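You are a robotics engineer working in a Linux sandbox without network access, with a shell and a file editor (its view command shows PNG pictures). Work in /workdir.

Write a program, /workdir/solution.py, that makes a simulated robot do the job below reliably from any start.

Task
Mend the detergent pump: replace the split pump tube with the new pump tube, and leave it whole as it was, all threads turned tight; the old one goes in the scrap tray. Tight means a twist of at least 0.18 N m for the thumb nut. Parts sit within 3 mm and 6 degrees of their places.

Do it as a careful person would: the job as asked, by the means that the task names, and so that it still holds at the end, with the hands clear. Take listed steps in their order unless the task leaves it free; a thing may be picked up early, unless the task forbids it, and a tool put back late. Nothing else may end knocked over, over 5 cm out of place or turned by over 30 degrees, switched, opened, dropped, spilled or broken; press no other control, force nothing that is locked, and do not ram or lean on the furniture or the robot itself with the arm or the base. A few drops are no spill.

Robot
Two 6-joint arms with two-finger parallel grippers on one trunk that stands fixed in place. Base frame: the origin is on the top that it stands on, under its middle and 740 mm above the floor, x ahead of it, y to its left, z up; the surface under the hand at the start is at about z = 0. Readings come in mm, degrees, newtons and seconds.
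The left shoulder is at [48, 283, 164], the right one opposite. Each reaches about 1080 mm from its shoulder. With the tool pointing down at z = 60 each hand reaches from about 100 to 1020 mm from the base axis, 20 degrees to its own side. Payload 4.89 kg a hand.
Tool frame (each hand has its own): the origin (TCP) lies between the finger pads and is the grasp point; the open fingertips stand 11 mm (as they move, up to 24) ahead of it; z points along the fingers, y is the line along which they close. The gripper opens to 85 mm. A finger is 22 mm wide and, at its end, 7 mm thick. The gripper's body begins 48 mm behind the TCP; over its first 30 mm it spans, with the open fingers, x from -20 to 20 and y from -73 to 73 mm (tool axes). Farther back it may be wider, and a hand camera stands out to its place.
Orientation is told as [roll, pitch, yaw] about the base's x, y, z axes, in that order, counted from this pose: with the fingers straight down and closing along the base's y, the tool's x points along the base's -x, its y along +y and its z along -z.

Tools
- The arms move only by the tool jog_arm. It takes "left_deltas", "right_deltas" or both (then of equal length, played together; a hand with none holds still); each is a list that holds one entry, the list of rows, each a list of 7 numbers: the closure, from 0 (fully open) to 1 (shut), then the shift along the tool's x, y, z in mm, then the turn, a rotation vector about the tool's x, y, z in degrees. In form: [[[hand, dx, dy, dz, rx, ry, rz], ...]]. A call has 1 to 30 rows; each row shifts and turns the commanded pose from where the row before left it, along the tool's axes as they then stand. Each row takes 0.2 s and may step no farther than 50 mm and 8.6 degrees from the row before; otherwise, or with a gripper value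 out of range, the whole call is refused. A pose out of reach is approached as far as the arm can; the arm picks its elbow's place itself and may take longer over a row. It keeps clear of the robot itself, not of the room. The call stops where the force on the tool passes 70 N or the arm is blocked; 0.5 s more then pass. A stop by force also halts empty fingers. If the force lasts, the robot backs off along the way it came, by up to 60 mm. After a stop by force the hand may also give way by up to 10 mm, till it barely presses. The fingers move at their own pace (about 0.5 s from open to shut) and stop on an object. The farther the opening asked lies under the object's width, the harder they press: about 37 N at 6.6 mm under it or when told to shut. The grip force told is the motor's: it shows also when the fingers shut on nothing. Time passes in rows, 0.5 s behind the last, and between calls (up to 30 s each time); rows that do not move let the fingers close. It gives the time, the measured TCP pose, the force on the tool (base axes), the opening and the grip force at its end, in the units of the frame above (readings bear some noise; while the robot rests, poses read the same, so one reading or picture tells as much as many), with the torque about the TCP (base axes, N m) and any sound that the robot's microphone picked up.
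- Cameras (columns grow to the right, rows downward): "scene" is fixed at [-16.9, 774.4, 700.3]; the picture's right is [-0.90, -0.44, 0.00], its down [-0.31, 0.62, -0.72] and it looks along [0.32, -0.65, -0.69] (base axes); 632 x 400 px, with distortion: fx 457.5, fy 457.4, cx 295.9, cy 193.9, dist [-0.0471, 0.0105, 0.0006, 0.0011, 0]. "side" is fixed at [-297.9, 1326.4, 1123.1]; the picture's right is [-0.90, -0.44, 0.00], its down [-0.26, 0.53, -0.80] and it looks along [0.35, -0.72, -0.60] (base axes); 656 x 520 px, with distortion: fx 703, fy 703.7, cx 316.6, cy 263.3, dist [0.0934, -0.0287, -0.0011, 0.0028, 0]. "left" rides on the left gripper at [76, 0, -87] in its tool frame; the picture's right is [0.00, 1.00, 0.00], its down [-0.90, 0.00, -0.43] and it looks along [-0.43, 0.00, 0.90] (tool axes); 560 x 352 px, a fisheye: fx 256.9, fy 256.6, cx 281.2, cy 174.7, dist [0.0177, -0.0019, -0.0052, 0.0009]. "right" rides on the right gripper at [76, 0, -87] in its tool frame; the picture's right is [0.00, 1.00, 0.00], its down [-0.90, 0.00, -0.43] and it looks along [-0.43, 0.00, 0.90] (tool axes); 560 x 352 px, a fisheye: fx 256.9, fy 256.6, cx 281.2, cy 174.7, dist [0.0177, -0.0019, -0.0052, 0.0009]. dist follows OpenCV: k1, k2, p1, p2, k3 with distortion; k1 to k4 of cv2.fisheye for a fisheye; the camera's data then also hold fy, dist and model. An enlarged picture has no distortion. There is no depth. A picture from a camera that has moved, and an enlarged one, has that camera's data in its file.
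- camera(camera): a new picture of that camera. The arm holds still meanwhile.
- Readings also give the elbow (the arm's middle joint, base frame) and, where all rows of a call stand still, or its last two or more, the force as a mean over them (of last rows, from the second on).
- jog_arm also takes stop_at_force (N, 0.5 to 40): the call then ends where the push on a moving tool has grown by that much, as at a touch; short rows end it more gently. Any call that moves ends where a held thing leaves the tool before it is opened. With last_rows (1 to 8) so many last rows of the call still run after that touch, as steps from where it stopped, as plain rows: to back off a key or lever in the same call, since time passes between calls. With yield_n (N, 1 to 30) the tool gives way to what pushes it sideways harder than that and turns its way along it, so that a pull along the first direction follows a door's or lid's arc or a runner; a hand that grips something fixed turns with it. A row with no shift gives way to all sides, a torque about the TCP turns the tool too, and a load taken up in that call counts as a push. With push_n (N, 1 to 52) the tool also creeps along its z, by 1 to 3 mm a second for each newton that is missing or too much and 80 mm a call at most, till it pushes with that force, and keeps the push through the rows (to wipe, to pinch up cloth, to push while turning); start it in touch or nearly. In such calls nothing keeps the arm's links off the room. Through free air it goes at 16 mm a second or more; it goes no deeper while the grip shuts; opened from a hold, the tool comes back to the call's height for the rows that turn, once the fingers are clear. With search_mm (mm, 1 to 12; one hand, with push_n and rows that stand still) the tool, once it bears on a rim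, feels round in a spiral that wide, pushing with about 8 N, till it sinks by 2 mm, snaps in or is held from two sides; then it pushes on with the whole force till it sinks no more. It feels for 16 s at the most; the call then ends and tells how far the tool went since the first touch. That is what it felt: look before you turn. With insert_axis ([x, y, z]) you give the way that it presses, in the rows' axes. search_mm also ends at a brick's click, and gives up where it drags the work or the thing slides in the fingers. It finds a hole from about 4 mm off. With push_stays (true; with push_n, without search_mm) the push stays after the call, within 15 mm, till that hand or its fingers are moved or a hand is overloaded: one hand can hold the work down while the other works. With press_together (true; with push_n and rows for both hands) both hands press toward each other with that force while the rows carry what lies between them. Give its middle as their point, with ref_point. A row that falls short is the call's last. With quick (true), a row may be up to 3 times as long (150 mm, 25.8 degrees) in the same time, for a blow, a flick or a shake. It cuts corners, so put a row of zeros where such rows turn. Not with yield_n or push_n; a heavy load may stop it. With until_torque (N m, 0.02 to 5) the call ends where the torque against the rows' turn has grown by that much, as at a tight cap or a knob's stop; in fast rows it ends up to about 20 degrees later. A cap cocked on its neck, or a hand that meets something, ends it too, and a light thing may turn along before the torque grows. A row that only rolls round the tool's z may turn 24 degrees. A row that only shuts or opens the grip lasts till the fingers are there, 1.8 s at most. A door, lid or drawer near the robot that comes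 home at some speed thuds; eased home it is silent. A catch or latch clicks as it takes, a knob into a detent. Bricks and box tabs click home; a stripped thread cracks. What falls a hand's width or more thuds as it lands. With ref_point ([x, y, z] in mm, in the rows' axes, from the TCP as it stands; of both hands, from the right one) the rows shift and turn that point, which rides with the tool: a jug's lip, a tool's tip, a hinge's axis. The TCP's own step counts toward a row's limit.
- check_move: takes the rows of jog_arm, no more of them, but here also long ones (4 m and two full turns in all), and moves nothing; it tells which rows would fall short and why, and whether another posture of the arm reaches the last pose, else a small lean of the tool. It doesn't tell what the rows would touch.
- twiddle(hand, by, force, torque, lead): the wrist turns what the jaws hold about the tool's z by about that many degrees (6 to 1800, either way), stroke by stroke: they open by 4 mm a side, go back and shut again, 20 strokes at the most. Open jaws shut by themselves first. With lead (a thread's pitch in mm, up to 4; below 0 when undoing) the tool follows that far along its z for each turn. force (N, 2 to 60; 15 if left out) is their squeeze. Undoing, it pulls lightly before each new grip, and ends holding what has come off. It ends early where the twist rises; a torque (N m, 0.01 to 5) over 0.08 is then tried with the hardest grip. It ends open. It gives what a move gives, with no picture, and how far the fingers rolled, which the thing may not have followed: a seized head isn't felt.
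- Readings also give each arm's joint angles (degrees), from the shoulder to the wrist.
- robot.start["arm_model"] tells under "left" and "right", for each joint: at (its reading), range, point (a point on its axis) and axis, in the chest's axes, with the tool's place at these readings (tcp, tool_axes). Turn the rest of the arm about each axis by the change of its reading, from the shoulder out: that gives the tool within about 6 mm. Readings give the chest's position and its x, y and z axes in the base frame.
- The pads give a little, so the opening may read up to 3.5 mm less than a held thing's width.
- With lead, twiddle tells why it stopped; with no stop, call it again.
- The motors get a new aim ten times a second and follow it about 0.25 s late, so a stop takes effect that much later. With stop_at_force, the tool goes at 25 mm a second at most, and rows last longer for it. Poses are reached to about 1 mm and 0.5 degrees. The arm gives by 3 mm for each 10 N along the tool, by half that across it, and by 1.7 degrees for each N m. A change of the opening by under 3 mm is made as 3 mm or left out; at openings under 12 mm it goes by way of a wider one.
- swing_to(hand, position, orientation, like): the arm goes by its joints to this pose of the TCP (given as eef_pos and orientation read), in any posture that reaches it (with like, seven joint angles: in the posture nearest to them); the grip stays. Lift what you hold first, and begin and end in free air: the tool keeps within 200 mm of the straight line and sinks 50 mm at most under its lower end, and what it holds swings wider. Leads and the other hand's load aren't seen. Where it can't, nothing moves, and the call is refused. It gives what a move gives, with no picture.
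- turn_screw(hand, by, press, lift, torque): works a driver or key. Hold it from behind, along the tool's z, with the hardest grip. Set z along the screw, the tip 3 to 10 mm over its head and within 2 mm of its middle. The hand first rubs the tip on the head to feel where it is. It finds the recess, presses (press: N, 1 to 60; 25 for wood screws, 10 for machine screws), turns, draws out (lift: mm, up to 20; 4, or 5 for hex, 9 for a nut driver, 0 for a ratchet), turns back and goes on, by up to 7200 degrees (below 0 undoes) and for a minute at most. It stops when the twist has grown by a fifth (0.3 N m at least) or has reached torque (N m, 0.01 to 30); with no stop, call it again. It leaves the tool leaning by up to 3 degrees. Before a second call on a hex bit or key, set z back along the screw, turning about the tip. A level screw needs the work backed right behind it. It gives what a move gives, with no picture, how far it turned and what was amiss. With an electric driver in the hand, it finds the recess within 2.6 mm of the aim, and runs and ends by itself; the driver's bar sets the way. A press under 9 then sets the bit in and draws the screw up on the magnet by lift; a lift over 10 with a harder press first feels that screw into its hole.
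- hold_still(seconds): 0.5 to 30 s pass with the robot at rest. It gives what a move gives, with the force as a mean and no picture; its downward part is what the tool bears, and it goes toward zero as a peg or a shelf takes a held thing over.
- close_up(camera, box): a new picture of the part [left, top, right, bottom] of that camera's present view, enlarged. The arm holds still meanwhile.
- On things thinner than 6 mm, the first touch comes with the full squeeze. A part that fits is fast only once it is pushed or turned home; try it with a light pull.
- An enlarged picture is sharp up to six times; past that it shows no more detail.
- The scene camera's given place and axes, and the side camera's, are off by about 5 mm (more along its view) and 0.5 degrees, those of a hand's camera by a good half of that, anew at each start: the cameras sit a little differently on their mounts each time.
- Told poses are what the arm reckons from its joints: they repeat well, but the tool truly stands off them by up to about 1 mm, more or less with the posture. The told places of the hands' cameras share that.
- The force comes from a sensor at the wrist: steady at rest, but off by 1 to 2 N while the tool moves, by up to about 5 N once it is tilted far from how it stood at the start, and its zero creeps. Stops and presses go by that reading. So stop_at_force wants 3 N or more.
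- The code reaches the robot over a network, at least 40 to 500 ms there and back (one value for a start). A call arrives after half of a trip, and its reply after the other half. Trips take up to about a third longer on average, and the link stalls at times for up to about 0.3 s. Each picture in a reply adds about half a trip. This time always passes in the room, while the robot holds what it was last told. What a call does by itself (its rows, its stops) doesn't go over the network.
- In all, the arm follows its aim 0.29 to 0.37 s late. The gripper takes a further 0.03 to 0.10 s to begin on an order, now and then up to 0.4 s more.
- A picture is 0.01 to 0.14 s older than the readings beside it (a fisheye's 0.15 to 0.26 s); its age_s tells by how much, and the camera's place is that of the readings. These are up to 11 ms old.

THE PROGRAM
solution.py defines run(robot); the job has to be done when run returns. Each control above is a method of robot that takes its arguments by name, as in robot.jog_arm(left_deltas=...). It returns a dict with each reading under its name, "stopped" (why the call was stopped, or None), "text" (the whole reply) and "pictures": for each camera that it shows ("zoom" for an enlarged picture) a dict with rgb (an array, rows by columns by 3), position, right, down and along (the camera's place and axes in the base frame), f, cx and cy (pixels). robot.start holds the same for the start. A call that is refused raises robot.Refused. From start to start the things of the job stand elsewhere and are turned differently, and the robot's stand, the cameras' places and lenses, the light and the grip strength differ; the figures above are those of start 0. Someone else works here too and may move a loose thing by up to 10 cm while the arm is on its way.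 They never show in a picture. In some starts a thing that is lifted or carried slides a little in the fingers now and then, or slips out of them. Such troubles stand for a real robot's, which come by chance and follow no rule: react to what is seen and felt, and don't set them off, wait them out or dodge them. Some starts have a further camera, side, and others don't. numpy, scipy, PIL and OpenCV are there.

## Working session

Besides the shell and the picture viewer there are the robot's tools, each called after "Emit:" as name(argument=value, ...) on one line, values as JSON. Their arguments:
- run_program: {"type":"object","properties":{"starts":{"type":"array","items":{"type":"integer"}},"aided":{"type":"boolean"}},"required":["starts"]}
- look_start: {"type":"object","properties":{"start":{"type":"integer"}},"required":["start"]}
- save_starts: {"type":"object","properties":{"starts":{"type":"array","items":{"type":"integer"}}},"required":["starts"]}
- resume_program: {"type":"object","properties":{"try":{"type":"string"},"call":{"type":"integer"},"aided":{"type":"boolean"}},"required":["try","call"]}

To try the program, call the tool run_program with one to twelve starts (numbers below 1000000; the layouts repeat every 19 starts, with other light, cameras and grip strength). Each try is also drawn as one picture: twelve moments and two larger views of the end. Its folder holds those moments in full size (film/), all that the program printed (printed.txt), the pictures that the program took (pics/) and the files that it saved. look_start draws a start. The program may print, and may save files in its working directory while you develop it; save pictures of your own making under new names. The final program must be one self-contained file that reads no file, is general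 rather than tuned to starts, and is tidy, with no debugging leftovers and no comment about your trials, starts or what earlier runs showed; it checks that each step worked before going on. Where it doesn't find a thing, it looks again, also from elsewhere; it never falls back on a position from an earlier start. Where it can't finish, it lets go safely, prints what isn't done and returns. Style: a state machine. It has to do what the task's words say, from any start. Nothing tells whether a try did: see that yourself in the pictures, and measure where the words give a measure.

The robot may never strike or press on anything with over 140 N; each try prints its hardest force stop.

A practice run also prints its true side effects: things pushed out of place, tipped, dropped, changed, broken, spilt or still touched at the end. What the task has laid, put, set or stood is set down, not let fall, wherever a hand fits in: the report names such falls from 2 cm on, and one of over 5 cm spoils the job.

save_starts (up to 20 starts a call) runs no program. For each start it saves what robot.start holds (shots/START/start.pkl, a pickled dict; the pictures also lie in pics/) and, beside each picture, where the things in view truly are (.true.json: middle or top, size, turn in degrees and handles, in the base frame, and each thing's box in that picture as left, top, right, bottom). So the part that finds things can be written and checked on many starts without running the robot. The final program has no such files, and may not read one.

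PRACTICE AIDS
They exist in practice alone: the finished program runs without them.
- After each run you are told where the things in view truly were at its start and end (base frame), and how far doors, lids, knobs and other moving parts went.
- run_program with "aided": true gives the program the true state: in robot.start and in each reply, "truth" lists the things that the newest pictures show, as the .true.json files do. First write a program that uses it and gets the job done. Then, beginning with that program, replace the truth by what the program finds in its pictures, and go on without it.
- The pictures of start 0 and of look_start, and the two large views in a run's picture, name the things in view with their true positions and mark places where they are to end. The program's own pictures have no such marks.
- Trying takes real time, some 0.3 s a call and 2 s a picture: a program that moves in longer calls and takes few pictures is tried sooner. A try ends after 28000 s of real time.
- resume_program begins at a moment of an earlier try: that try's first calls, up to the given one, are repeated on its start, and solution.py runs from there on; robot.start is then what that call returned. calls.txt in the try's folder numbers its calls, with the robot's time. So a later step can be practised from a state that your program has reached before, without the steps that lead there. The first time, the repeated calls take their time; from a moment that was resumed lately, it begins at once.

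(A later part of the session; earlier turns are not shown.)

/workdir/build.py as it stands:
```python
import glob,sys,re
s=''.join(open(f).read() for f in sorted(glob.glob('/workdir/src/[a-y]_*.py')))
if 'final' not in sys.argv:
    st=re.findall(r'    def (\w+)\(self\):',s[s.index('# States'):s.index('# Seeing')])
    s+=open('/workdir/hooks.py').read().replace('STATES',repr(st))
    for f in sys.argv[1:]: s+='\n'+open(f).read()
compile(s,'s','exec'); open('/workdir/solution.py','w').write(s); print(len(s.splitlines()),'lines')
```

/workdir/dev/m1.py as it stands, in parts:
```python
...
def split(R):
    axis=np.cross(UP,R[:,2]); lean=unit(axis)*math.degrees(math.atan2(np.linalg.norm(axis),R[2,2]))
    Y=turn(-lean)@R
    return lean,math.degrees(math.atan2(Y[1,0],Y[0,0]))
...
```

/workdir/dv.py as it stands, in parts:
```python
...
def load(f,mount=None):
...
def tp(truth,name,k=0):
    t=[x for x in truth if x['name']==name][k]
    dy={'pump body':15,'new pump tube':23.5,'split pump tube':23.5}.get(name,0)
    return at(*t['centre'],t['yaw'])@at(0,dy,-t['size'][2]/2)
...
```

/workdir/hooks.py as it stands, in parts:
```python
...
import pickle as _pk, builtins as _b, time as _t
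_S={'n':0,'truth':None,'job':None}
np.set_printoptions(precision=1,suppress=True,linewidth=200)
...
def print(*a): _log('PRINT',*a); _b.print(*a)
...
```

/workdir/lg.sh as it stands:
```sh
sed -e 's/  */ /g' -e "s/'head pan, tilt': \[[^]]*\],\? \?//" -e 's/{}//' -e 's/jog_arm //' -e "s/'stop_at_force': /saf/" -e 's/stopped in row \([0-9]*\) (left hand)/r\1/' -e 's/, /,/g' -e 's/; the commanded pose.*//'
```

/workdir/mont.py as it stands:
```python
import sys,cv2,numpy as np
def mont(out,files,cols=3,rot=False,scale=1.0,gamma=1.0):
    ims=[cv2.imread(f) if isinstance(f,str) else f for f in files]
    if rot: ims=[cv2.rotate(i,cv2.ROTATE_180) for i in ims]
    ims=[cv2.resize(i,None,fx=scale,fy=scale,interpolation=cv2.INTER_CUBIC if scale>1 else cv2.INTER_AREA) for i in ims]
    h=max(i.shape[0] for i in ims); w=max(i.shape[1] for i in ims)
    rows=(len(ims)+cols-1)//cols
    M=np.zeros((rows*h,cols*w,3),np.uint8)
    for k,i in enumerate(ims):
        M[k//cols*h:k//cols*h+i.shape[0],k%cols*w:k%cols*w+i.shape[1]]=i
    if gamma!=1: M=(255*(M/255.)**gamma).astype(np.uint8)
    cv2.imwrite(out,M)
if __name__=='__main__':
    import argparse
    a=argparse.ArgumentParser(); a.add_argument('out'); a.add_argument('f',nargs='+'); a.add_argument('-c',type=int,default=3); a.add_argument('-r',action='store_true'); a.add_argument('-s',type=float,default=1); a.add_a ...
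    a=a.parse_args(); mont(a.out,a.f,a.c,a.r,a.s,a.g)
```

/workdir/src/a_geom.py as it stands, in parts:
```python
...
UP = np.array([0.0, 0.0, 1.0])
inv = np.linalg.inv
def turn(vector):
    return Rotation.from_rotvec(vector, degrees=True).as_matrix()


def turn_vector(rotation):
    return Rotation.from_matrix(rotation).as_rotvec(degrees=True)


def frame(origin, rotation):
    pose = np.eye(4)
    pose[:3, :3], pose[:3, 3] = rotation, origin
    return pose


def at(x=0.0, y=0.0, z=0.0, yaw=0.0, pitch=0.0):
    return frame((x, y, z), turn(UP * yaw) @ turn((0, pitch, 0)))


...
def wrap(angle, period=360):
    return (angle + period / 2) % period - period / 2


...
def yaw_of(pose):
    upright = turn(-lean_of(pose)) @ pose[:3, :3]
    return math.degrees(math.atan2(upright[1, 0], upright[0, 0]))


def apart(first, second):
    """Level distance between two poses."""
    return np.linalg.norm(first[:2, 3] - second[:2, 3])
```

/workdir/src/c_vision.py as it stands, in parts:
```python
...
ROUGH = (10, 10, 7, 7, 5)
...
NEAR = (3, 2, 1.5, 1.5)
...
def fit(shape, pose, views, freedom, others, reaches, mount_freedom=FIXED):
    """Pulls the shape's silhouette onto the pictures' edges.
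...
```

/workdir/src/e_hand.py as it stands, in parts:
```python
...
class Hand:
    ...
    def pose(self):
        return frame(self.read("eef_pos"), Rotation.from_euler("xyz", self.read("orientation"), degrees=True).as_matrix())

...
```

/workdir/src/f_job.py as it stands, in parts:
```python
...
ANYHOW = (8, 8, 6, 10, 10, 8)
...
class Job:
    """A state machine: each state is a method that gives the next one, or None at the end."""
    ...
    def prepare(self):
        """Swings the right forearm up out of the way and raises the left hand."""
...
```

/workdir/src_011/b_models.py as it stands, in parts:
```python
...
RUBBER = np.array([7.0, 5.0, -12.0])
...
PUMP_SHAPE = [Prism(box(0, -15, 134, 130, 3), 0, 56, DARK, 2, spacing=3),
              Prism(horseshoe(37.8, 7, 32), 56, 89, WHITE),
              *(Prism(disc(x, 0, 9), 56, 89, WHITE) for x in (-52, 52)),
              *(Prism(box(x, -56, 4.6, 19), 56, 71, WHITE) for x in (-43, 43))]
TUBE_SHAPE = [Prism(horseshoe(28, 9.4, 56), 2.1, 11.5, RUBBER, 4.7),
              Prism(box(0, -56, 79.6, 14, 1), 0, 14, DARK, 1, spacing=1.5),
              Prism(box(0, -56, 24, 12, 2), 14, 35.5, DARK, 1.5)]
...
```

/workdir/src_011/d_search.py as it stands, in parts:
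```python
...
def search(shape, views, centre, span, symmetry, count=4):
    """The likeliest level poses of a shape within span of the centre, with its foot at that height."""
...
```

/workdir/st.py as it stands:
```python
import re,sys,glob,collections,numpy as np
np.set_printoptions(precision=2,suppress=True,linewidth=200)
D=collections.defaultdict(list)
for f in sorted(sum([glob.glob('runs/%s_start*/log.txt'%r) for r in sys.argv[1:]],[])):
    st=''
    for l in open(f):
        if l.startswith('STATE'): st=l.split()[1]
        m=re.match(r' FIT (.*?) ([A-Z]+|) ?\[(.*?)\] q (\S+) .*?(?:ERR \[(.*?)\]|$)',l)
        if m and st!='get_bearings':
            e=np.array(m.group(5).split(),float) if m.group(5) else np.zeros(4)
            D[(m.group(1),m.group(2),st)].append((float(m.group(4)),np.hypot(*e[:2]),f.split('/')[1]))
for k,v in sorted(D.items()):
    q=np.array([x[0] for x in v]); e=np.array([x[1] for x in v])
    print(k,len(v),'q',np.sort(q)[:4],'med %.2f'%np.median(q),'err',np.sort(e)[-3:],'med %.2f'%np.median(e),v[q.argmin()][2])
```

```bash
cd /workdir && for s in 32 37 30 28 24; do echo "== $s"; grep -E "INJECT|twiddle|FIT pump body STANDING \[[0-9]*\] " runs/012_start$s/log.txt | sh lg.sh | sed -e "s/{'hand': 'left','by': \([-0-9]*\)[^}]*}/\1/" -e 's/FIT pump body STANDING//' -e 's/ moved.*//' -e 's/the twist at the wrist rose to the torque asked for/TWIST/' -e 's/it has come off its thread and is still held/OFF/' -e "s/'fingers rolled': //" -e 's/ F \[.*\] w/ w/' | awk '/ q /{k=$4 $5; split($0,a,"["); split(a[3],b," "); if ((b[1]-x)^2+(b[2]-y)^2+(b[4]-w)^2<1.5) next; x=b[1];y=b[2];w=b[4]} {print}' | grep -v "INJECT drop ('[^fs]" | cut -c1-170; done; awk '/STATE calibrate/{exit} /FIT tube/' runs/012_start21/log.txt | sh lg.sh
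```

```text
== 32
  [11] q 0.56 [ 325.6 5.1 -0. -111.8 -0. -0. ]
  [11] q 0.22 [316.2 26.8 0. -21.3 -0. 0. ]
  [11] q 0.36 [298.3 15.9 -0. 68.6 -0. 0. ]
  [11] q 0.12 [308.2 -1.8 0. 161.1 -0. 0. ]
  [11] q 0.86 [ 325.7 5. -0. -111.5 0. -0. ]
  [29] q 0.79 [ 327.6 2.5 -0. -111.5 -0. -0. ]
 #36 twiddle -1800 t 124.4 [307.8,-46.0,123.2] [-0.6,0.6,108.6] w 40.5 0.2 J6 156.1 {-880.0,'strokes': 6}
 #37 twiddle -1800 t 198.3 [307.2,-46.3,126.3] [-0.3,-0.1,108.4] w 39.7 0.0 J6 155.9 {-900.0,'strokes': 6}
 #38 twiddle -1800 t 243.3 [307.0,-46.4,132.1] [0.4,-0.2,108.2] w 25.7 42.4 J6 155.5 STOP OFF {-540.0,'strokes': 4}
INJECT drop ('first thumb nut','on the bench') up 2 0 0
 #57 twiddle -1800 t 288.8 [307.1,-46.7,125.9] [-0.3,-0.7,11.3] w 40.5 0.0 J6 58.9 STOP TWIST {-51.0,'strokes': 2}
 #58 twiddle -1800 t 329.4 [310.0,-36.1,133.2] [0.5,0.8,100.5] w 25.9 41.7 J6 146.4 STOP OFF {-450.0,'strokes': 4}
  [71] q 0.09 [ 329.2 2.3 -0. -109.7 -0. -0. ]
  [80] q 0.70 [298.9 4. -0. -75.6 -0. -0. ]
 #87 twiddle -1800 t 437.2 [284.6,54.7,122.1] [0.1,0.3,114.0] w 39.7 0.0 J6 154.1 {-880.0,'strokes': 6}
 #88 twiddle -1800 t 511.4 [282.8,55.4,123.8] [-0.6,-0.3,113.4] w 38.9 0.1 J6 154.0 {-900.0,'strokes': 6}
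 #89 twiddle -1800 t 556.1 [282.2,56.0,129.8] [-0.2,-0.8,112.9] w 25.7 41.7 J6 153.6 STOP OFF {-540.0,'strokes': 4}
  [102] q 0.78 [297. 5.8 -0. -74. -0. -0. ]
INJECT drop ('split tube','in the scrap tray') up 2 0 0
INJECT drop ('first thumb nut','on the pump') up 10 0.33424846127841595 1.6523184640692143
 #427 twiddle 1800 t 1143.5 [310.7,-44.3,124.1] [-0.4,-0.3,163.2] w 38.9 0.0 J6 -149.8 {1050.0,'strokes': 7}
 #429 twiddle 1800 t 1205.7 [310.4,-45.7,122.3] [0.3,-0.7,163.4] w 38.9 0.1 J6 -149.8 {900.0,'strokes': 6}
 #431 twiddle 1800 t 1243.2 [311.8,-44.4,123.1] [0.2,-0.4,-37.6] w 38.9 0.0 J6 9.4 STOP TWIST {253.0,'strokes': 4}
INJECT drop ('second thumb nut','on the pump') up 17 -1.2604498535327848 0.7559868473083599
 #491 twiddle 1800 t 1393.9 [282.0,57.1,124.8] [0.5,-0.3,169.7] w 38.9 0.0 J6 -150.5 {1050.0,'strokes': 7}
 #493 twiddle 1800 t 1456.2 [283.1,57.9,121.9] [0.6,-0.2,169.9] w 38.9 0.0 J6 -150.4 {900.0,'strokes': 6}
 #495 twiddle 1800 t 1492.0 [281.5,57.3,121.9] [0.0,0.0,0.2] w 39.2 0.1 J6 40.3 STOP TWIST {227.0,'strokes': 4}
  [502] q 0.81 [296.6 7.4 -0. -73.9 -0. 0. ]
== 37
  [11] q 0.64 [ 312.2 -3.9 0. -104. -0. -0. ]
  [11] q 0.24 [303.7 15.7 0. -13.9 -0. 0. ]
  [11] q 0.47 [283.1 3.3 0. 76. -0. -0. ]
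  [11] q 0.25 [296.5 -13.3 0. 166.1 -0. 0. ]
  [11] q 0.89 [ 312.1 -3.8 0. -104. -0. -0. ]
 #36 twiddle -1800 t 117.1 [299.5,-54.8,122.9] [-0.6,-0.2,105.7] w 40.8 0.2 J6 154.6 {-870.0,'strokes': 6}
 #37 twiddle -1800 t 179.1 [300.0,-55.1,124.7] [-0.3,-0.4,105.8] w 40.3 0.0 J6 154.6 {-720.0,'strokes': 5}
 #38 twiddle -1800 t 239.8 [299.6,-55.5,131.5] [-0.4,-0.5,105.7] w 25.9 34.2 J6 154.6 STOP OFF {-720.0,'strokes': 5}
INJECT drop ('first thumb nut','on the bench') up 2 0 0
 #57 twiddle -1800 t 326.4 [299.3,-40.3,134.7] [0.0,1.9,106.5] w 26.9 33.8 J6 153.7 STOP OFF {-691.0,'strokes': 6}
  [70] q 0.15 [ 311.9 0.9 0. -101.6 -0. -0. ]
  [79] q 0.72 [298.9 3.5 0. -87.9 -0. 0. ]
 #86 twiddle -1800 t 432.0 [297.9,56.6,122.9] [0.5,-0.5,112.2] w 40.1 0.0 J6 150.9 {-890.0,'strokes': 6}
 #87 twiddle -1800 t 506.3 [296.9,56.9,125.0] [-0.1,0.6,112.2] w 38.9 0.0 J6 151.0 {-900.0,'strokes': 6}
 #88 twiddle -1800 t 551.4 [296.5,58.0,131.4] [-0.4,0.0,112.0] w 25.7 33.6 J6 151.0 STOP OFF {-540.0,'strokes': 4}
  [101] q 0.82 [298.2 5.3 0. -87.2 -0. 0. ]
INJECT drop ('split tube','in the scrap tray') up 2 0 0
INJECT drop ('first thumb nut','on the pump') up 16 0.6469869220761589 1.1109054936117286
 #468 twiddle 1800 t 1127.6 [300.6,-46.5,123.6] [0.4,0.4,162.2] w 40.3 0.1 J6 -150.0 {1050.0,'strokes': 7}
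 #470 twiddle 1800 t 1189.5 [301.4,-47.2,122.1] [0.7,0.1,162.0] w 40.3 0.0 J6 -150.3 {900.0,'strokes': 6}
 #472 twiddle 1800 t 1223.4 [301.1,-48.0,121.8] [0.2,0.4,-63.9] w 40.1 0.0 J6 -15.8 STOP TWIST {203.0,'strokes': 4}
INJECT drop ('second thumb nut','on the pump') up 14 2.754227850407381 0.6428699288693761
  [518] q 0.84 [298.2 3.9 0. -87.5 -0. 0. ]
 #531 twiddle 1800 t 1360.8 [295.6,57.6,125.1] [0.8,0.1,171.0] w 38.9 0.1 J6 -150.5 {1050.0,'strokes': 7}
 #533 twiddle 1800 t 1421.9 [295.4,57.7,122.1] [0.5,-0.7,170.5] w 38.9 0.1 J6 -151.1 {900.0,'strokes': 6}
 #535 twiddle 1800 t 1456.4 [294.8,58.1,122.0] [0.0,-0.4,-57.1] w 38.9 0.0 J6 -18.3 STOP TWIST {203.0,'strokes': 4}
  [542] q 0.83 [297. 6.6 0. -86.3 -0. 0. ]
== 30
  [11] q 0.36 [ 375.4 -2. -0. -112.4 -0. -0. ]
  [11] q 0.21 [365.5 19. -0. -21.8 -0. -0. ]
  [11] q 0.24 [348. 9.3 -0. 67.5 -0. -0. ]
  [11] q 0.20 [354.2 -8.8 -0. 157.7 -0. 0. ]
  [11] q 0.88 [ 374.6 -2.3 -0. -112.5 -0. -0. ]
  [29] q 0.84 [ 373.8 -4.4 -0. -112.5 -0. -0. ]
 #36 twiddle -1800 t 114.8 [352.3,-52.5,123.0] [0.4,-0.6,107.3] w 40.4 0.1 J6 151.6 {-880.0,'strokes': 6}
 #37 twiddle -1800 t 190.5 [352.0,-53.1,125.4] [0.1,-0.1,107.1] w 39.6 0.1 J6 151.4 {-900.0,'strokes': 6}
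 #38 twiddle -1800 t 236.1 [351.0,-52.9,131.9] [-0.1,0.3,107.3] w 25.6 38.2 J6 151.6 STOP OFF {-540.0,'strokes': 4}
INJECT drop ('first thumb nut','on the bench') up 2 0 0
 #57 twiddle -1800 t 271.1 [352.3,-52.4,133.1] [-2.2,-0.1,107.6] w 26.8 38.7 J6 152.8 STOP OFF {-160.0,'strokes': 2}
  [70] q 0.84 [ 369.4 -2. -0. -107.5 -0. -0. ]
 #77 twiddle -1800 t 364.1 [383.5,48.9,122.8] [-0.1,0.6,122.6] w 40.4 0.0 J6 155.7 {-890.0,'strokes': 6}
 #78 twiddle -1800 t 425.6 [382.6,49.8,125.4] [-0.4,0.1,122.7] w 40.4 0.1 J6 156.0 {-720.0,'strokes': 5}
 #79 twiddle -1800 t 485.2 [382.4,50.7,132.8] [0.0,-0.7,123.1] w 25.6 38.8 J6 156.2 STOP OFF {-720.0,'strokes': 5}
INJECT drop ('second thumb nut','on the bench') up 2 0 0
== 28
  [11] q 0.60 [275. 144.7 -0. -96.7 -0. 0. ]
  [11] q 0.23 [259.7 159.6 -0. -6.6 -0. 0. ]
  [11] q 0.39 [245.3 148.2 -0. 83.3 -0. 0. ]
  [11] q 0.25 [256.6 133.6 0. 173.3 -0. 0. ]
  [11] q 0.88 [275. 145.1 -0. -96.7 -0. 0. ]
  [29] q 0.84 [275.7 142.7 -0. -96.8 -0. 0. ]
 #36 twiddle -1800 t 117.6 [270.0,90.3,122.6] [0.2,0.3,113.0] w 40.8 0.1 J6 150.3 {-870.0,'strokes': 6}
 #37 twiddle -1800 t 189.1 [268.9,90.2,125.4] [-0.9,0.3,113.3] w 40.4 0.0 J6 151.3 {-900.0,'strokes': 6}
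 #38 twiddle -1800 t 232.9 [268.9,89.4,131.0] [-0.1,-0.2,113.1] w 26.4 32.8 J6 150.9 STOP OFF {-540.0,'strokes': 4}
  [51] q 0.83 [274.8 141.6 -0. -97.4 -0. 0. ]
 #58 twiddle -1800 t 323.3 [281.0,194.7,123.4] [0.3,0.4,132.2] w 40.8 0.1 J6 152.2 {-890.0,'strokes': 6}
 #59 twiddle -1800 t 396.7 [279.7,195.0,126.1] [-0.9,0.7,131.8] w 40.4 0.1 J6 152.7 {-900.0,'strokes': 6}
 #60 twiddle -1800 t 440.2 [279.2,195.1,132.9] [0.0,0.1,131.6] w 26.0 32.7 J6 152.1 STOP OFF {-540.0,'strokes': 4}
INJECT drop ('second thumb nut','on the bench') up 2 0 0
  [127] q 0.79 [272.8 145.4 -0. -95.1 -0. 0. ]
INJECT drop ('split tube','in the scrap tray') up 2 0 0
INJECT drop ('first thumb nut','on the pump') up 6 1.9836132893372338 0.40843771191577527
 #478 twiddle 1800 t 1076.7 [268.4,92.6,124.7] [-0.1,0.8,172.5] w 38.8 0.1 J6 -149.8 {1050.0,'strokes': 7}
 #480 twiddle 1800 t 1137.5 [267.3,91.7,122.0] [-0.5,0.8,172.3] w 38.8 0.1 J6 -149.6 {900.0,'strokes': 6}
 #482 twiddle 1800 t 1170.8 [267.5,92.3,122.1] [-0.1,0.4,-58.1] w 38.8 0.1 J6 -20.6 STOP TWIST {205.0,'strokes': 4}
  [489] q 0.83 [271.8 144.1 -0. -95.9 -0. 0. ]
INJECT drop ('second thumb nut','on the pump') up 10 -2.536401369223334 0.6656391190170067
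 #541 twiddle 1800 t 1309.8 [277.2,195.8,125.0] [0.2,-0.3,-171.0] w 38.8 0.0 J6 -150.8 {1050.0,'strokes': 7}
 #543 twiddle 1800 t 1371.1 [276.6,197.5,122.3] [0.8,0.8,-171.1] w 38.8 0.1 J6 -151.2 {900.0,'strokes': 6}
 #545 twiddle 1800 t 1404.3 [277.0,197.5,121.7] [0.1,0.2,-44.1] w 38.8 0.0 J6 -23.8 STOP TWIST {205.0,'strokes': 4}
  [552] q 0.82 [271.9 146. -0. -94.9 -0. 0. ]
== 24
  [11] q 0.62 [333. -7.9 -0. -96.3 0. -0. ]
  [11] q 0.23 [318. 10.6 0. -6.1 0. 0. ]
  [11] q 0.45 [303.3 -4.8 0. 83.9 0. 0. ]
  [11] q 0.25 [314.8 -19.2 0. 173.9 0. 0. ]
  [11] q 0.86 [332.7 -8.2 -0. -96.2 0. -0. ]
  [29] q 0.87 [334.5 -8.7 -0. -96.1 -0. -0. ]
 #36 twiddle -1800 t 118.9 [328.6,-60.8,123.2] [0.2,0.0,103.4] w 39.6 0.1 J6 150.1 {-890.0,'strokes': 6}
 #37 twiddle -1800 t 192.7 [327.6,-60.9,126.0] [-0.4,-0.3,103.4] w 38.9 0.1 J6 150.4 {-900.0,'strokes': 6}
 #38 twiddle -1800 t 237.5 [327.4,-60.9,132.3] [0.6,-0.4,103.4] w 25.5 43.0 J6 150.2 STOP OFF {-540.0,'strokes': 4}
  [55] q 0.65 [334.1 -10. -0. -96.7 -0. -0. ]
 #58 twiddle -1800 t 331.0 [338.1,43.2,122.7] [0.1,0.4,113.2] w 40.5 0.0 J6 150.0 {-870.0,'strokes': 6}
 #59 twiddle -1800 t 406.2 [337.0,44.5,125.8] [-0.3,-0.3,113.2] w 40.5 0.1 J6 150.3 {-900.0,'strokes': 6}
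 #60 twiddle -1800 t 451.3 [336.4,44.6,132.5] [0.6,-0.2,113.3] w 26.9 42.6 J6 150.1 STOP OFF {-540.0,'strokes': 4}
  [73] q 0.86 [332.6 -6.9 -0. -95.1 -0. -0. ]
INJECT drop ('split tube','in the scrap tray') up 2 0 0
INJECT drop ('first thumb nut','on the pump') up 9 1.1550759910479103 1.3112397720146236
 #455 twiddle 1800 t 1055.9 [327.9,-59.1,125.9] [-0.3,-0.2,163.5] w 38.9 0.0 J6 -149.7 {1050.0,'strokes': 7}
 #457 twiddle 1800 t 1118.0 [328.0,-59.4,122.2] [-0.7,0.1,163.7] w 38.9 0.0 J6 -149.4 {900.0,'strokes': 6}
 #459 twiddle 1800 t 1153.5 [327.3,-59.9,122.5] [0.1,0.0,-13.3] w 38.4 0.0 J6 33.5 STOP TWIST {232.0,'strokes': 4}
  [466] q 0.89 [332.5 -8.1 -0. -95.4 -0. -0. ]
INJECT drop ('second thumb nut','on the pump') up 24 0.7768919143000412 -2.4675580613495907
 #518 twiddle 1800 t 1294.0 [335.5,45.2,124.2] [0.6,-0.6,173.2] w 38.9 0.0 J6 -150.4 {1050.0,'strokes': 7}
 #520 twiddle 1800 t 1357.0 [335.1,46.0,123.1] [-0.1,0.4,172.9] w 38.9 0.1 J6 -150.0 {900.0,'strokes': 6}
 #522 twiddle 1800 t 1391.2 [335.9,46.2,121.8] [-0.1,0.5,-54.5] w 38.9 0.1 J6 -17.7 STOP TWIST {202.0,'strokes': 4}
  [529] q 0.86 [ 326.8 -5.7 -0. -101.4 -0. -0. ]
 FIT tube ANYHOW [4,6,8] q 0.41 [ 308.6 -258.2 8.1 -100.4 12.4 1.2] moved [ 0.5 1.2 8.1 1.6 -3.7 11.9] ERR [ -34.8 -318.8 -48.4 -4.4] tilt 1
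 FIT tube ANYHOW [4,6,8] q 0.29 [ 316.5 -169.2 -3. -99.4 8.3 6.9] moved [-0.7 -1.1 -3. -3.4 -7.7 7.6] ERR [ -26.9 -229.7 -59.5 -3.4] tilt 1
 FIT tube ANYHOW [4,6,8] q 0.32 [ 410.2 -213.6 6.3 172.6 -3.3 -1.8] moved [-3.4 3. 6.3 4.6 2.9 2.4] ERR [ 66.8 -274.2 -50.2 -91.4] tilt 1
 FIT tube ANYHOW [4,6,8] q 0.29 [ 384.2 -178.1 -3.4 84.3 5.5 -8.4] moved [-0.2 -1.8 -3.4 6.3 -7.1 -7.1] ERR [ 40.9 -238.6 -59.9 -179.7] tilt 1
```

```bash
cd /workdir && grep -B7 -A2 "83 N" runs/012_start26/log.txt | head -12 | sh lg.sh | cut -c1-220; echo; grep -A9 "#522 twiddle" runs/012_start24/log.txt | sh lg.sh | cut -c1-150; echo; grep -B18 "does not go home" runs/012_start24/log.txt | grep -v close_up | sh lg.sh | cut -c1-190;  echo; grep -B7 "has moved" runs/012_start24/log.txt | grep -v close_up | sh lg.sh | cut -c1-190; echo; grep -B4 "not between" runs/012_start28/log.txt | grep -v close_up | sh lg.sh | cut -c1-190; grep -A12 "not between" runs/012_start28/log.txt | grep FIT | sh lg.sh | cut -c1-190
```

```text
 FIT thumb nut ANYHOW [317,319,321] q 0.40 [249.6 55.4 91.7 0.1 -2.8 6.1] moved [ 0.2 1.6 -2.3 0.1 -2.8 6.1] ERR [ -35.4 -118.6 -6.3 -114.9] tilt 90
 #322 t 790.4 [204.8,78.9,154.6] [0.1,0.0,-80.4] F [1.0,-0.4,1.2] M [0.06,0.13,-0.01] w 85.1 0.1 J6 -34.6 
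 #324 close_up {'camera': 'left','box': [230,88,324,182]}
 #325 t 793.7 [208.6,81.1,154.3] [0.1,0.2,-10.7] F [0.7,-0.8,0.8] M [0.09,0.07,-0.03] w 85.1 0.1 J6 34.4 
 #327 close_up {'camera': 'left','box': [231,87,325,181]}
 FIT thumb nut ANYHOW [324,327] q 0.66 [205.9 87. 8.5 -88.1 8.6 3.7] moved [-4.7 2.8 7.7 0.4 3.6 7.8] ERR [-70.1 126. 8.5 161.9] tilt 0
STATE take second thumb nut real 1399
 #329 t 796.7 [207.3,81.2,107.5] [11.4,2.5,3.0] F [-0.1,-1.1,7.8] M [0.18,0.08,0.01] w 48.8 1.9 J6 52.0 STOP r8: the force on the tool passed its limit at 83 N (the readings are from after the stop)
PRINT Trouble in take (second thumb nut): r8: the force on the tool passed its limit at 83 N (the readings are from after the stop)
STATE withdraw second thumb nut real 1403
 #330 t 798.3 [207.2,82.7,154.8] [10.6,2.7,2.7] F [0.5,0.4,1.4] M [-0.11,0.06,-0.01] w 42.8 0.0 J6 51.2 {'stops so far': '1,the hardest at 83 N'}
 #331 t 800.9 [350.6,100.8,320.1] [-0.1,-0.1,0.1] F [0.3,-0.5,0.7] M [0.05,0.04,-0.02] w 84.9 0.0 J6 29.7 {'stops so far': '1,the hardest at 83 N'}

 #522 twiddle {'hand': 'left','by': 1800,'lead': 1.0,'force': 20,'torque': 0.3} t 1391.2 [335.9,46.2,121.8] [-0.1,0.5,-54.5] F [-0.3,-0.5,-0.4] M [0.0
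 #523 t 1392.4 [335.9,46.3,121.9] [-0.1,0.5,-54.5] F [0.2,-0.5,-0.6] M [0.27,-0.26,-0.1] w 25.5 43.0 J6 -17.7 
 #524 t 1393.4 [335.9,46.3,121.9] [-0.1,0.5,-56.1] F [0.4,0.4,-0.7] M [-0.04,0.03,0.31] w 25.5 42.1 J6 -19.2 
 #525 t 1394.7 [335.9,46.3,121.8] [0.0,0.5,-56.7] F [0.0,-0.2,-0.4] M [0.02,0.02,0.0] w 38.9 0.1 J6 -19.8 
 #526 t 1396.1 [335.4,46.5,155.1] [0.0,0.5,-56.7] F [-0.2,-0.5,-0.7] M [0.06,-0.01,0.0] w 38.9 0.0 J6 -19.8 
STATE check_seat second thumb nut real 2389
 #527 t 1397.9 [338.3,-25.3,198.4] [-0.3,0.2,-43.2] F [0.2,0.1,-0.6] M [-0.03,0.03,0.0] w 85.1 0.2 J6 -0.1 
 #529 close_up {'camera': 'left','box': [157,0,402,244]}
 FIT pump body STANDING [529] q 0.86 [ 326.8 -5.7 -0. -101.4 -0. -0. ] moved [-1.4 -5.9 -0. -6.2 0. -0. ] ERR [ 0.1 0.2 -0.5 -0.4] tilt 0
 #530 t 1402.2 [290.0,-19.2,198.7] [0.3,0.0,-143.5] F [0.5,-0.7,-0.7] M [0.11,0.08,0.01] w 85.1 0.1 J6 -96.8 

 #355 {saf9} t 846.0 [169.5,140.5,51.6] [0.4,-0.6,-48.8] F [0.2,0.0,-1.5] M [-0.01,0.0,-0.02] w 20.0 42.9 J6 -6.5 
STATE carry cover real 1515
 #356 t 848.1 [169.6,140.3,180.1] [0.4,-0.6,-48.8] F [0.3,-0.4,-1.1] M [0.05,0.04,-0.02] w 20.0 42.9 J6 -6.5 
 FIT pump cover HELD [358] q 0.88 [ 169.5 140.9 149.4 -138.9 0.2 0.2] moved [-0.2 0.3 0.1 0. -0.8 -0.2] ERR [ 0.5 -0.1 0.4 0.1] tilt 0
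STATE insert cover real 1521
 #359 t 851.1 [337.9,-25.6,197.3] [0.0,0.1,-43.3] F [-0.1,-0.1,-1.0] M [0.01,-0.01,-0.01] w 20.0 42.3 J6 -0.1 
 FIT pump body STANDING [361] q 0.89 [332.8 -6.9 -0. -95.1 -0. -0. ] moved [-0.3 -0. -0. -0. 0. 0. ] ERR [ 0.8 0.4 -0.5 -0.1] tilt 0
 FIT pump cover HELD [363] q 0.84 [ 337.4 -24.8 166.8 -133.4 0.4 1. ] moved [-0.2 -0.1 0.2 -0.1 -0. 0.1] ERR [ 0.4 0.2 -0.2 -0.4] tilt 1
 #364 t 854.5 [333.2,-6.5,153.7] [0.4,-0.8,-5.1] F [0.2,-0.5,-0.8] M [0.07,0.01,0.0] w 20.0 43.1 J6 37.4 
 #365 {saf5} t 857.0 [333.0,-8.0,136.5] [0.4,-0.8,-5.1] F [0.2,0.5,1.0] M [-0.1,0.0,0.0] w 20.0 42.8 J6 37.5 STOP r9: the force on the tool changed by as much as was asked
 #366 {saf9} t 858.7 [333.2,-8.1,136.4] [0.2,-0.7,-5.2] F [0.5,-0.1,0.6] M [-0.03,0.01,0.0] w 20.0 42.6 J6 37.3 STOP r5: the force on the tool changed by as much as was asked
 #367 {saf9} t 860.3 [333.5,-8.0,136.4] [0.2,-0.7,-5.2] F [-0.1,-0.4,0.6] M [0.01,-0.04,0.0] w 20.0 43.2 J6 37.2 STOP r5: the force on the tool changed by as much as was asked
 #368 {saf9} t 861.9 [332.8,-7.4,136.1] [0.2,-0.7,-5.2] F [0.3,-0.7,0.7] M [0.05,-0.01,-0.01] w 20.0 43.1 J6 37.2 STOP r5: the force on the tool changed by as much as was asked
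 #369 {'push_n': 8,'search_mm': 3} t 877.2 [331.5,-11.7,128.5] [7.4,-0.4,-6.2] F [-0.5,1.3,0.6] M [0.04,-0.08,-0.03] w 20.0 42.7 J6 39.6 STOP r5: it sank and bears again,or is held from two 
 #370 {saf9} t 878.9 [331.5,-11.6,128.5] [7.4,-0.4,-6.2] F [-0.2,0.0,0.1] M [0.06,-0.07,-0.02] w 20.0 43.1 J6 39.6 STOP r5: the force on the tool changed by as much as was asked
PRINT Trouble in insert (cover): it does not go home

 #205 t 646.0 [324.4,361.8,154.7] [0.4,22.0,-19.6] F [0.5,-0.8,-0.8] M [0.08,0.09,-0.03] w 85.1 0.1 J6 -25.3 
 FIT tube ANYHOW [204,207] q 0.91 [269.3 327.2 6.4 174.3 1.1 -0. ] moved [-0.5 2.8 -0. -1.7 0.1 0.2] ERR [ 0.8 -0.4 -0.1 0.3] tilt 1
STATE take new tube real 1229
 #209 t 649.2 [283.3,381.7,89.2] [1.1,33.1,-5.2] F [1.0,-0.2,-1.1] M [0.0,0.18,-0.01] w 27.6 0.0 J6 -15.5 
 FIT tube STANDING [211] q 0.05 [268.5 326.9 6.4 176.4 1.1 -0. ] moved [ 0.8 0.3 0. 2.2 -0. 0. ] ERR [-33.3 -50.6 -0.1 -0.6] tilt 1
PRINT Trouble in take (new tube): the new tube has moved

 FIT pump rotor STANDING [317] q 0.88 [402.5 118. -0. -60. -0. 0. ] moved [ 0. 0.2 -0. -0. -0. 0. ] ERR [-0.5 0. -0.5 0. ] tilt 0
 #318 {saf6} t 798.9 [402.7,117.9,41.3] [0.0,0.0,-15.2] F [0.9,0.4,0.1] M [-0.05,0.13,0.0] w 34.0 0.0 J6 9.1 
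 #319 t 800.5 [402.7,118.0,41.4] [0.0,0.0,-14.7] F [0.9,0.3,0.3] M [-0.05,0.14,0.01] w 0.0 26.8 J6 9.6 
PRINT Trouble in take (rotor): it is not between the fingers
 FIT pump rotor STANDING [325] q 0.00 [402.5 118. -0. -60. -0. 0. ] moved [ 0. 0. 0. 0. 0. -0.] ERR [ -7.5 -87. -0.5 1. ] tilt 0
```

```bash
cd /workdir && cat > x2.py <<'E'
def run(robot):
    j=Job(robot); j.prepare(); h=j.hand
    def go(G,how,tag):
        P=h.pose
        (h.move if how=='m' else h.feel)(G)
        _b.print(tag,how,'cmd',(G-P)[:3,3],'err',(h.pose-G)[:3,3],turn_vector((inv(G)@h.pose)[:3,:3]))
    for x,y in ((333,-7),(260,130)):
        go(at(x,y,220,-20),'m','far')
        for i in range(4): go(at(x,y,220,-20),'m','same')
        for i in range(1,4): go(at(x,y,220-3*i,-20),'f','down3')
        for i in range(3): go(at(z=-3)@h.pose,'f','rel3')
        for i in range(3): go(at(z=-15)@h.pose,'f','rel15')
        for i in range(3): go(at(x,y,h.pose[2,3],-20),'f','centre')
E
python3 build.py x2.py
```

```text
1005 lines
```

Emit:
run_program(starts=[24], aided=true)

```text
start 24: the program crashed; ended at 0 s after 0 calls; force stops 0; side effects: none; picture: runs/013_start24/film.png
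truly, at the start (base frame, mm): pump body middle [319.0, -7.0, 53.0], turned -96.0 degrees; new pump tube middle [270.0, 354.0, 24.0], turned 176.0 degrees; pump rotor middle [334.0, -9.0, 73.0], turned -96.0 degrees; pump cover middle [334.0, -9.0, 100.0], turned -96.0 degrees; thumb nut middle [340.0, 43.0, 103.0], turned -96.0 degrees; thumb nut middle [329.0, -61.0, 103.0], turned -96.0 degrees; split pump tube middle [311.0, -6.0, 74.0], turned -96.0 degrees; scrap top [339.0, -188.0, 4.0], turned -85.0 degrees; pump leaflet middle [585.0, 34.0, 133.0], turned -83.0 degrees; scrap tray middle [339.0, -188.0, 15.0], turned -85.0 degrees; spares board middle [339.0, 390.0, 4.0], turned -84.0 degrees
truly, at the end (base frame, mm): pump body middle [319.0, -7.0, 53.0], turned -96.0 degrees; new pump tube middle [270.0, 354.0, 24.0], turned 176.0 degrees; pump rotor middle [334.0, -9.0, 73.0], turned -96.0 degrees; pump cover middle [334.0, -9.0, 100.0], turned -96.0 degrees; thumb nut middle [340.0, 43.0, 103.0], turned -96.0 degrees; thumb nut middle [329.0, -61.0, 103.0], turned -96.0 degrees; split pump tube middle [311.0, -6.0, 74.0], turned -96.0 degrees; scrap top [339.0, -188.0, 4.0], turned -85.0 degrees; pump leaflet middle [585.0, 34.0, 133.0], turned -83.0 degrees; scrap tray middle [339.0, -188.0, 15.0], turned -85.0 degrees; spares board middle [339.0, 390.0, 4.0], turned -84.0 degrees
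Traceback (most recent call last):
  File "solution.py", line 994, in run
    j=Job(robot); j.prepare(); h=j.hand
                  ~~~~~~~~~^^
  File "solution.py", line 983, in g
    _log('STATE',name,self.steps[0][0].name if self.steps else '','real %.0f'%(_t.time()-_S['t0'])); return f(self)
                                                                                         ~~^^^^^^
KeyError: 't0'
```

```bash
cd /workdir && sed -i "s/_S={'n':0,/_S={'t0':0,'n':0,/" hooks.py && python3 build.py x2.py
```

```text
1005 lines
```

Emit:
run_program(starts=[24], aided=true)

```text
start 24: the program ran to its end; ended at 58 s after 36 calls; force stops 0; side effects: none; picture: runs/014_start24/film.png
truly, at the start (base frame, mm): pump body middle [319.0, -7.0, 53.0], turned -96.0 degrees; new pump tube middle [270.0, 354.0, 24.0], turned 176.0 degrees; pump rotor middle [334.0, -9.0, 73.0], turned -96.0 degrees; pump cover middle [334.0, -9.0, 100.0], turned -96.0 degrees; thumb nut middle [340.0, 43.0, 103.0], turned -96.0 degrees; thumb nut middle [329.0, -61.0, 103.0], turned -96.0 degrees; split pump tube middle [311.0, -6.0, 74.0], turned -96.0 degrees; scrap top [339.0, -188.0, 4.0], turned -85.0 degrees; pump leaflet middle [585.0, 34.0, 133.0], turned -83.0 degrees; scrap tray middle [339.0, -188.0, 15.0], turned -85.0 degrees; spares board middle [339.0, 390.0, 4.0], turned -84.0 degrees
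truly, at the end (base frame, mm): pump body middle [319.0, -7.0, 53.0], turned -96.0 degrees; new pump tube middle [270.0, 354.0, 24.0], turned 176.0 degrees; pump rotor middle [334.0, -9.0, 73.0], turned -96.0 degrees; pump cover middle [334.0, -9.0, 100.0], turned -96.0 degrees; thumb nut middle [340.0, 43.0, 103.0], turned -96.0 degrees; thumb nut middle [329.0, -61.0, 103.0], turned -96.0 degrees; split pump tube middle [311.0, -6.0, 74.0], turned -96.0 degrees; scrap top [339.0, -188.0, 4.0], turned -85.0 degrees; spares board middle [339.0, 390.0, 4.0], turned -84.0 degrees; pump leaflet middle [585.0, 34.0, 133.0], turned -83.0 degrees; scrap tray middle [339.0, -188.0, 15.0], turned -85.0 degrees
far m cmd [ -67.1 -166.6 -110.3] err [ 0.2  0.5 -0.4] [ 0.  -0.1  0.1]
same m cmd [-0.2 -0.5  0.4] err [-0.6  0.2 -0.4] [ 0.  -0.1  0.1]
same m cmd [ 0.6 -0.2  0.4] err [ 0.5 -0.3  0.5] [ 0.  -0.1  0.1]
same m cmd [-0.5  0.3 -0.5] err [0.1 0.5 0.2] [-0.1  0.4 -0.4]
same m cmd [-0.1 -0.5 -0.2] err [ 0.2 -0.3  0.2] [0.3 0.1 0.1]
down3 f cmd [-0.2  0.3 -3.2] err [-0.6 -0.2 -0.5] [ 0.  -0.3  0.1]
down3 f cmd [ 0.6  0.2 -2.5] err [0.3 0.3 0. ] [-0.4 -0.   0.1]
down3 f cmd [-0.3 -0.3 -3. ] err [-0.4 -0.2  0.2] [ 0.2  0.1 -0.3]
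rel3 f cmd [ 0.  0. -3.] err [ 0.  -0.1 -0.1] [-0.1 -0.   0. ]
rel3 f cmd [ 0.  0. -3.] err [ 0.   0.1 -0.4] [-0. -0.  0.]
rel3 f cmd [ 0.  0. -3.] err [-0.1  0.1  0.4] [-0. -0.  0.]
rel15 f cmd [  0.   0. -15.] err [ 0.   0.  -0.5] [-0. -0.  0.]
rel15 f cmd [  0.   0. -15.] err [ 0.1 -0.2 -0.1] [-0.   0.   0.1]
rel15 f cmd [  0.   0. -15.] err [ 0.2 -0.2 -0.5] [ 0.  -0.  -0.1]
centre f cmd [0.2 0.5 0. ] err [0.  1.1 0. ] [0.1 0.1 0.3]
centre f cmd [ 0.  -1.1  0. ] err [-0.2 -0.6  0.3] [ 0.1  0.1 -0.3]
centre f cmd [0.2 0.6 0. ] err [ 0.1  0.2 -0.6] [-0.1 -0.2  0.2]
far m cmd [-73.1 136.8  64.3] err [ 0.3 -0.9  0.4] [-0.1 -0.2  0.1]
same m cmd [-0.3  0.9 -0.4] err [-0.3  0.   0.4] [ 0.2  0.3 -0.4]
same m cmd [ 0.3  0.  -0.4] err [0.5 0.6 0.3] [-0.1 -0.1  0.1]
same m cmd [-0.5 -0.6 -0.3] err [-0.2 -0.1 -0.8] [-0.1 -0.1  0.1]
same m cmd [0.2 0.1 0.8] err [-0.3  0.   0.4] [-0.1 -0.1  0.1]
down3 f cmd [ 0.3  0.  -3.4] err [0.4 0.5 0.2] [0.2 0.3 0.1]
down3 f cmd [-0.4 -0.5 -3.2] err [ 0.  -0.1  0.1] [-0.1 -0.2 -0.4]
down3 f cmd [ 0.   0.1 -3.1] err [-0.1  0.1 -0.3] [-0.1 -0.1  0.1]
rel3 f cmd [ 0.  0. -3.] err [ 0.  -0.1  0.1] [ 0.3  0.3 -0. ]
rel3 f cmd [ 0.  0. -3.] err [ 0.3 -0.2 -0.4] [-0.  0. -0.]
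rel3 f cmd [ 0.  0. -3.] err [-0.1  0.1  0.5] [-0.  0. -0.]
rel15 f cmd [  0.   0. -15.] err [-0.4  0.  -0.1] [-0.   0.1 -0. ]
rel15 f cmd [  0.   0. -15.] err [ 0.3  0.  -0.2] [ 0.  -0.1  0. ]
rel15 f cmd [  0.   0. -15.] err [ 0.1 -0.1 -0.5] [-0.  0. -0.]
centre f cmd [-0.1  0.2  0. ] err [ 0.2 -0.2  0. ] [-0.1 -0.2  0.1]
centre f cmd [-0.2  0.2  0. ] err [-0.7  0.8  0. ] [-0.1 -0.2  0.1]
centre f cmd [ 0.7 -0.8  0. ] err [ 0.  -0.3  0.1] [0.2 0.3 0.1]
```

```bash
cd /workdir && cat > t6.py <<'E'
from dv import *
import collections,sys
from multiprocessing import Pool
W=[(7,5,-12),(-4,20,-16),(-2,17,-15),(-3,16,-13)]
def job(f):
    out=[]; st=''; d=os.path.dirname(f)
    for l in open(f):
        if l.startswith('STATE'): st=l.split()[1]
        m=re.match(r' FIT tube ([A-Z]+) \[(.*?)\] q (\S+) \[(.*?)\].*ERR \[(.*?)\]',l)
        if not m or st=='get_bearings': continue
        e=np.array(m.group(5).split(),float); p=np.array(m.group(4).split(),float)
        if np.hypot(*e[:2])>4 or abs(e[3])>5: continue
        vs=[load('%s/p%03d.pkl'%(d,int(n))) for n in m.group(2).split(',')]
        if vs[0].picture.get('model')=='fisheye': continue
        for v in vs: v.mount=vs[0].mount
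        P=frame(p[:3],turn((*p[4:],0))@turn(UP*p[3]))
        ps=vs[-1].picture['poses']; oth=[] if m.group(1)=='HELD' else [(PUMP_SHAPE,ps['pump'])]
        r=[]
        for w in W:
            RUBBER[:]=w; Q,q=fit(TUBE_SHAPE,P@at(.7,.7),vs,globals()[m.group(1)],oth,NEAR); r+=[q,np.hypot(*((Q-P)[:2,3]+e[:2]))]
        out.append(((m.group(1),st),r))
    vs=[load('%s/p%03d.pkl'%(d,n),np.eye(4)) for n in (4,6,8)]
    T=[t for n in sorted(glob.glob(d+'/p*.pkl'))[:3] for t in load(n).picture['truth']]
    r=[]
    for w in W:
        RUBBER[:]=w
        F=[fit(TUBE_SHAPE,g,vs,ANYHOW,[(PUMP_SHAPE,tp(T,'pump body'))],ROUGH) for g in search(TUBE_SHAPE,vs,(300,100,0),(220,560),360)]
        t=tp(T,'new pump tube'); ok=[apart(P,t)<8 and abs(wrap(yaw_of(P)-yaw_of(t)))<10 for P,q in F]
        r+=[max([q for (P,q),o in zip(F,ok) if o]+[0]),max([q for (P,q),o in zip(F,ok) if not o]+[0])+10*(not ok[0])]
    out.append((('first','true/false'),r))
    return out
D=collections.defaultdict(list)
for o in Pool(8).map(job,sorted(glob.glob('runs/01[12]_*/log.txt'))):
    for k,r in o: D[k].append(r)
for k,v in sorted(D.items()):
    v=np.array(v); print(k,len(v),'qmin',v[:,::2].min(0),'qmed',np.median(v[:,::2],0),'emed',np.median(v[:,1::2],0),'emax',v[:,1::2].max(0))
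E
nproc; time python3 t6.py; python3 st.py 012 | grep -E "SEATED|HELD"
```

```text
2
('ANYHOW', 'find') 38 qmin [0.71 0.7  0.7  0.7 ] qmed [0.88 0.88 0.89 0.89] emed [0.88 0.88 0.88 0.88] emax [2.45 2.44 2.45 2.44]
('HELD', 'carry') 56 qmin [0.33 0.27 0.26 0.3 ] qmed [0.96 0.96 0.96 0.96] emed [0.98 1.   1.   1.02] emax [3.21 3.22 3.21 3.21]
('HELD', 'insert') 19 qmin [0.49 0.8  0.77 0.8 ] qmed [0.93 0.94 0.95 0.94] emed [0.68 0.68 0.68 0.68] emax [2.18 2.14 2.14 2.14]
('SEATED', 'check_seat') 19 qmin [0.39 0.42 0.41 0.41] qmed [0.59 0.59 0.59 0.55] emed [0.73 0.74 0.74 0.73] emax [1.76 1.8  1.8  1.85]
('STANDING', 'check_tray') 21 qmin [0.6  0.58 0.59 0.59] qmed [0.79 0.8  0.82 0.79] emed [1.13 1.04 1.05 1.04] emax [2.22 2.18 2.19 2.18]
('STANDING', 'find') 16 qmin [0.83 0.81 0.81 0.81] qmed [0.9 0.9 0.9 0.9] emed [0.95 0.95 0.95 0.95] emax [2.8  2.81 2.8  2.81]
('STANDING', 'review') 8 qmin [0.72 0.75 0.74 0.75] qmed [0.81 0.82 0.82 0.83] emed [1.11 1.06 1.07 1.06] emax [2.03 1.98 1.99 1.98]
('STANDING', 'take') 53 qmin [0.66 0.65 0.66 0.65] qmed [0.89 0.9  0.9  0.89] emed [1.02 1.03 1.02 1.01] emax [2.93 2.93 2.93 2.93]
('first', 'true/false') 24 qmin [0. 0. 0. 0.] qmed [0.8  0.81 0.81 0.81] emed [0.38 0.36 0.43 0.34] emax [10.76 10.78 10.77 10.76]
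('pump cover', 'HELD', 'carry') 18 q [0.73 0.78 0.8  0.82] med 0.83 err [2.4  5.88 5.9 ] med 0.64 012_start24
('pump cover', 'HELD', 'insert') 9 q [0.75 0.79 0.83 0.84] med 0.84 err [0.98 1.04 1.3 ] med 0.45 012_start32
('pump cover', 'SEATED', 'check_seat') 8 q [0.82 0.84 0.87 0.88] med 0.90 err [0.82 0.98 1.17] med 0.69 012_start28
('pump rotor', 'HELD', 'carry') 17 q [0.54 0.67 0.68 0.73] med 0.79 err [1.03 1.1  1.17] med 0.72 012_start35
('pump rotor', 'HELD', 'insert') 8 q [0.72 0.73 0.73 0.75] med 0.77 err [1.   1.02 1.6 ] med 0.64 012_start32
('pump rotor', 'SEATED', 'check_seat') 8 q [0.84 0.85 0.87 0.87] med 0.88 err [1.1  1.14 1.21] med 0.60 012_start32
('thumb nut', 'HELD', 'carry') 36 q [0.44 0.61 0.75 0.79] med 0.98 err [1.81 7.09 9.59] med 0.67 012_start32
('thumb nut', 'HELD', 'insert') 16 q [0.96 0.97 0.98 0.98] med 1.00 err [1.4  1.53 1.86] med 0.72 012_start37
('thumb nut', 'SEATED', 'check_seat') 16 q [0.77 0.78 0.85 0.9 ] med 0.93 err [1.2  1.24 1.53] med 0.50 012_start24
('tube', 'HELD', 'carry') 23 q [0.38 0.87 0.92 0.92] med 0.96 err [1.4  1.43 1.48] med 0.81 012_start32
('tube', 'HELD', 'insert') 8 q [0.54 0.85 0.86 0.91] med 0.93 err [0.71 0.76 0.81] med 0.47 012_start24
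('tube', 'SEATED', 'check_seat') 8 q [0.46 0.55 0.57 0.58] med 0.58 err [0.81 0.98 1.02] med 0.74 012_start32
real	0m52.356s
user	1m41.670s
sys	0m1.604s
```

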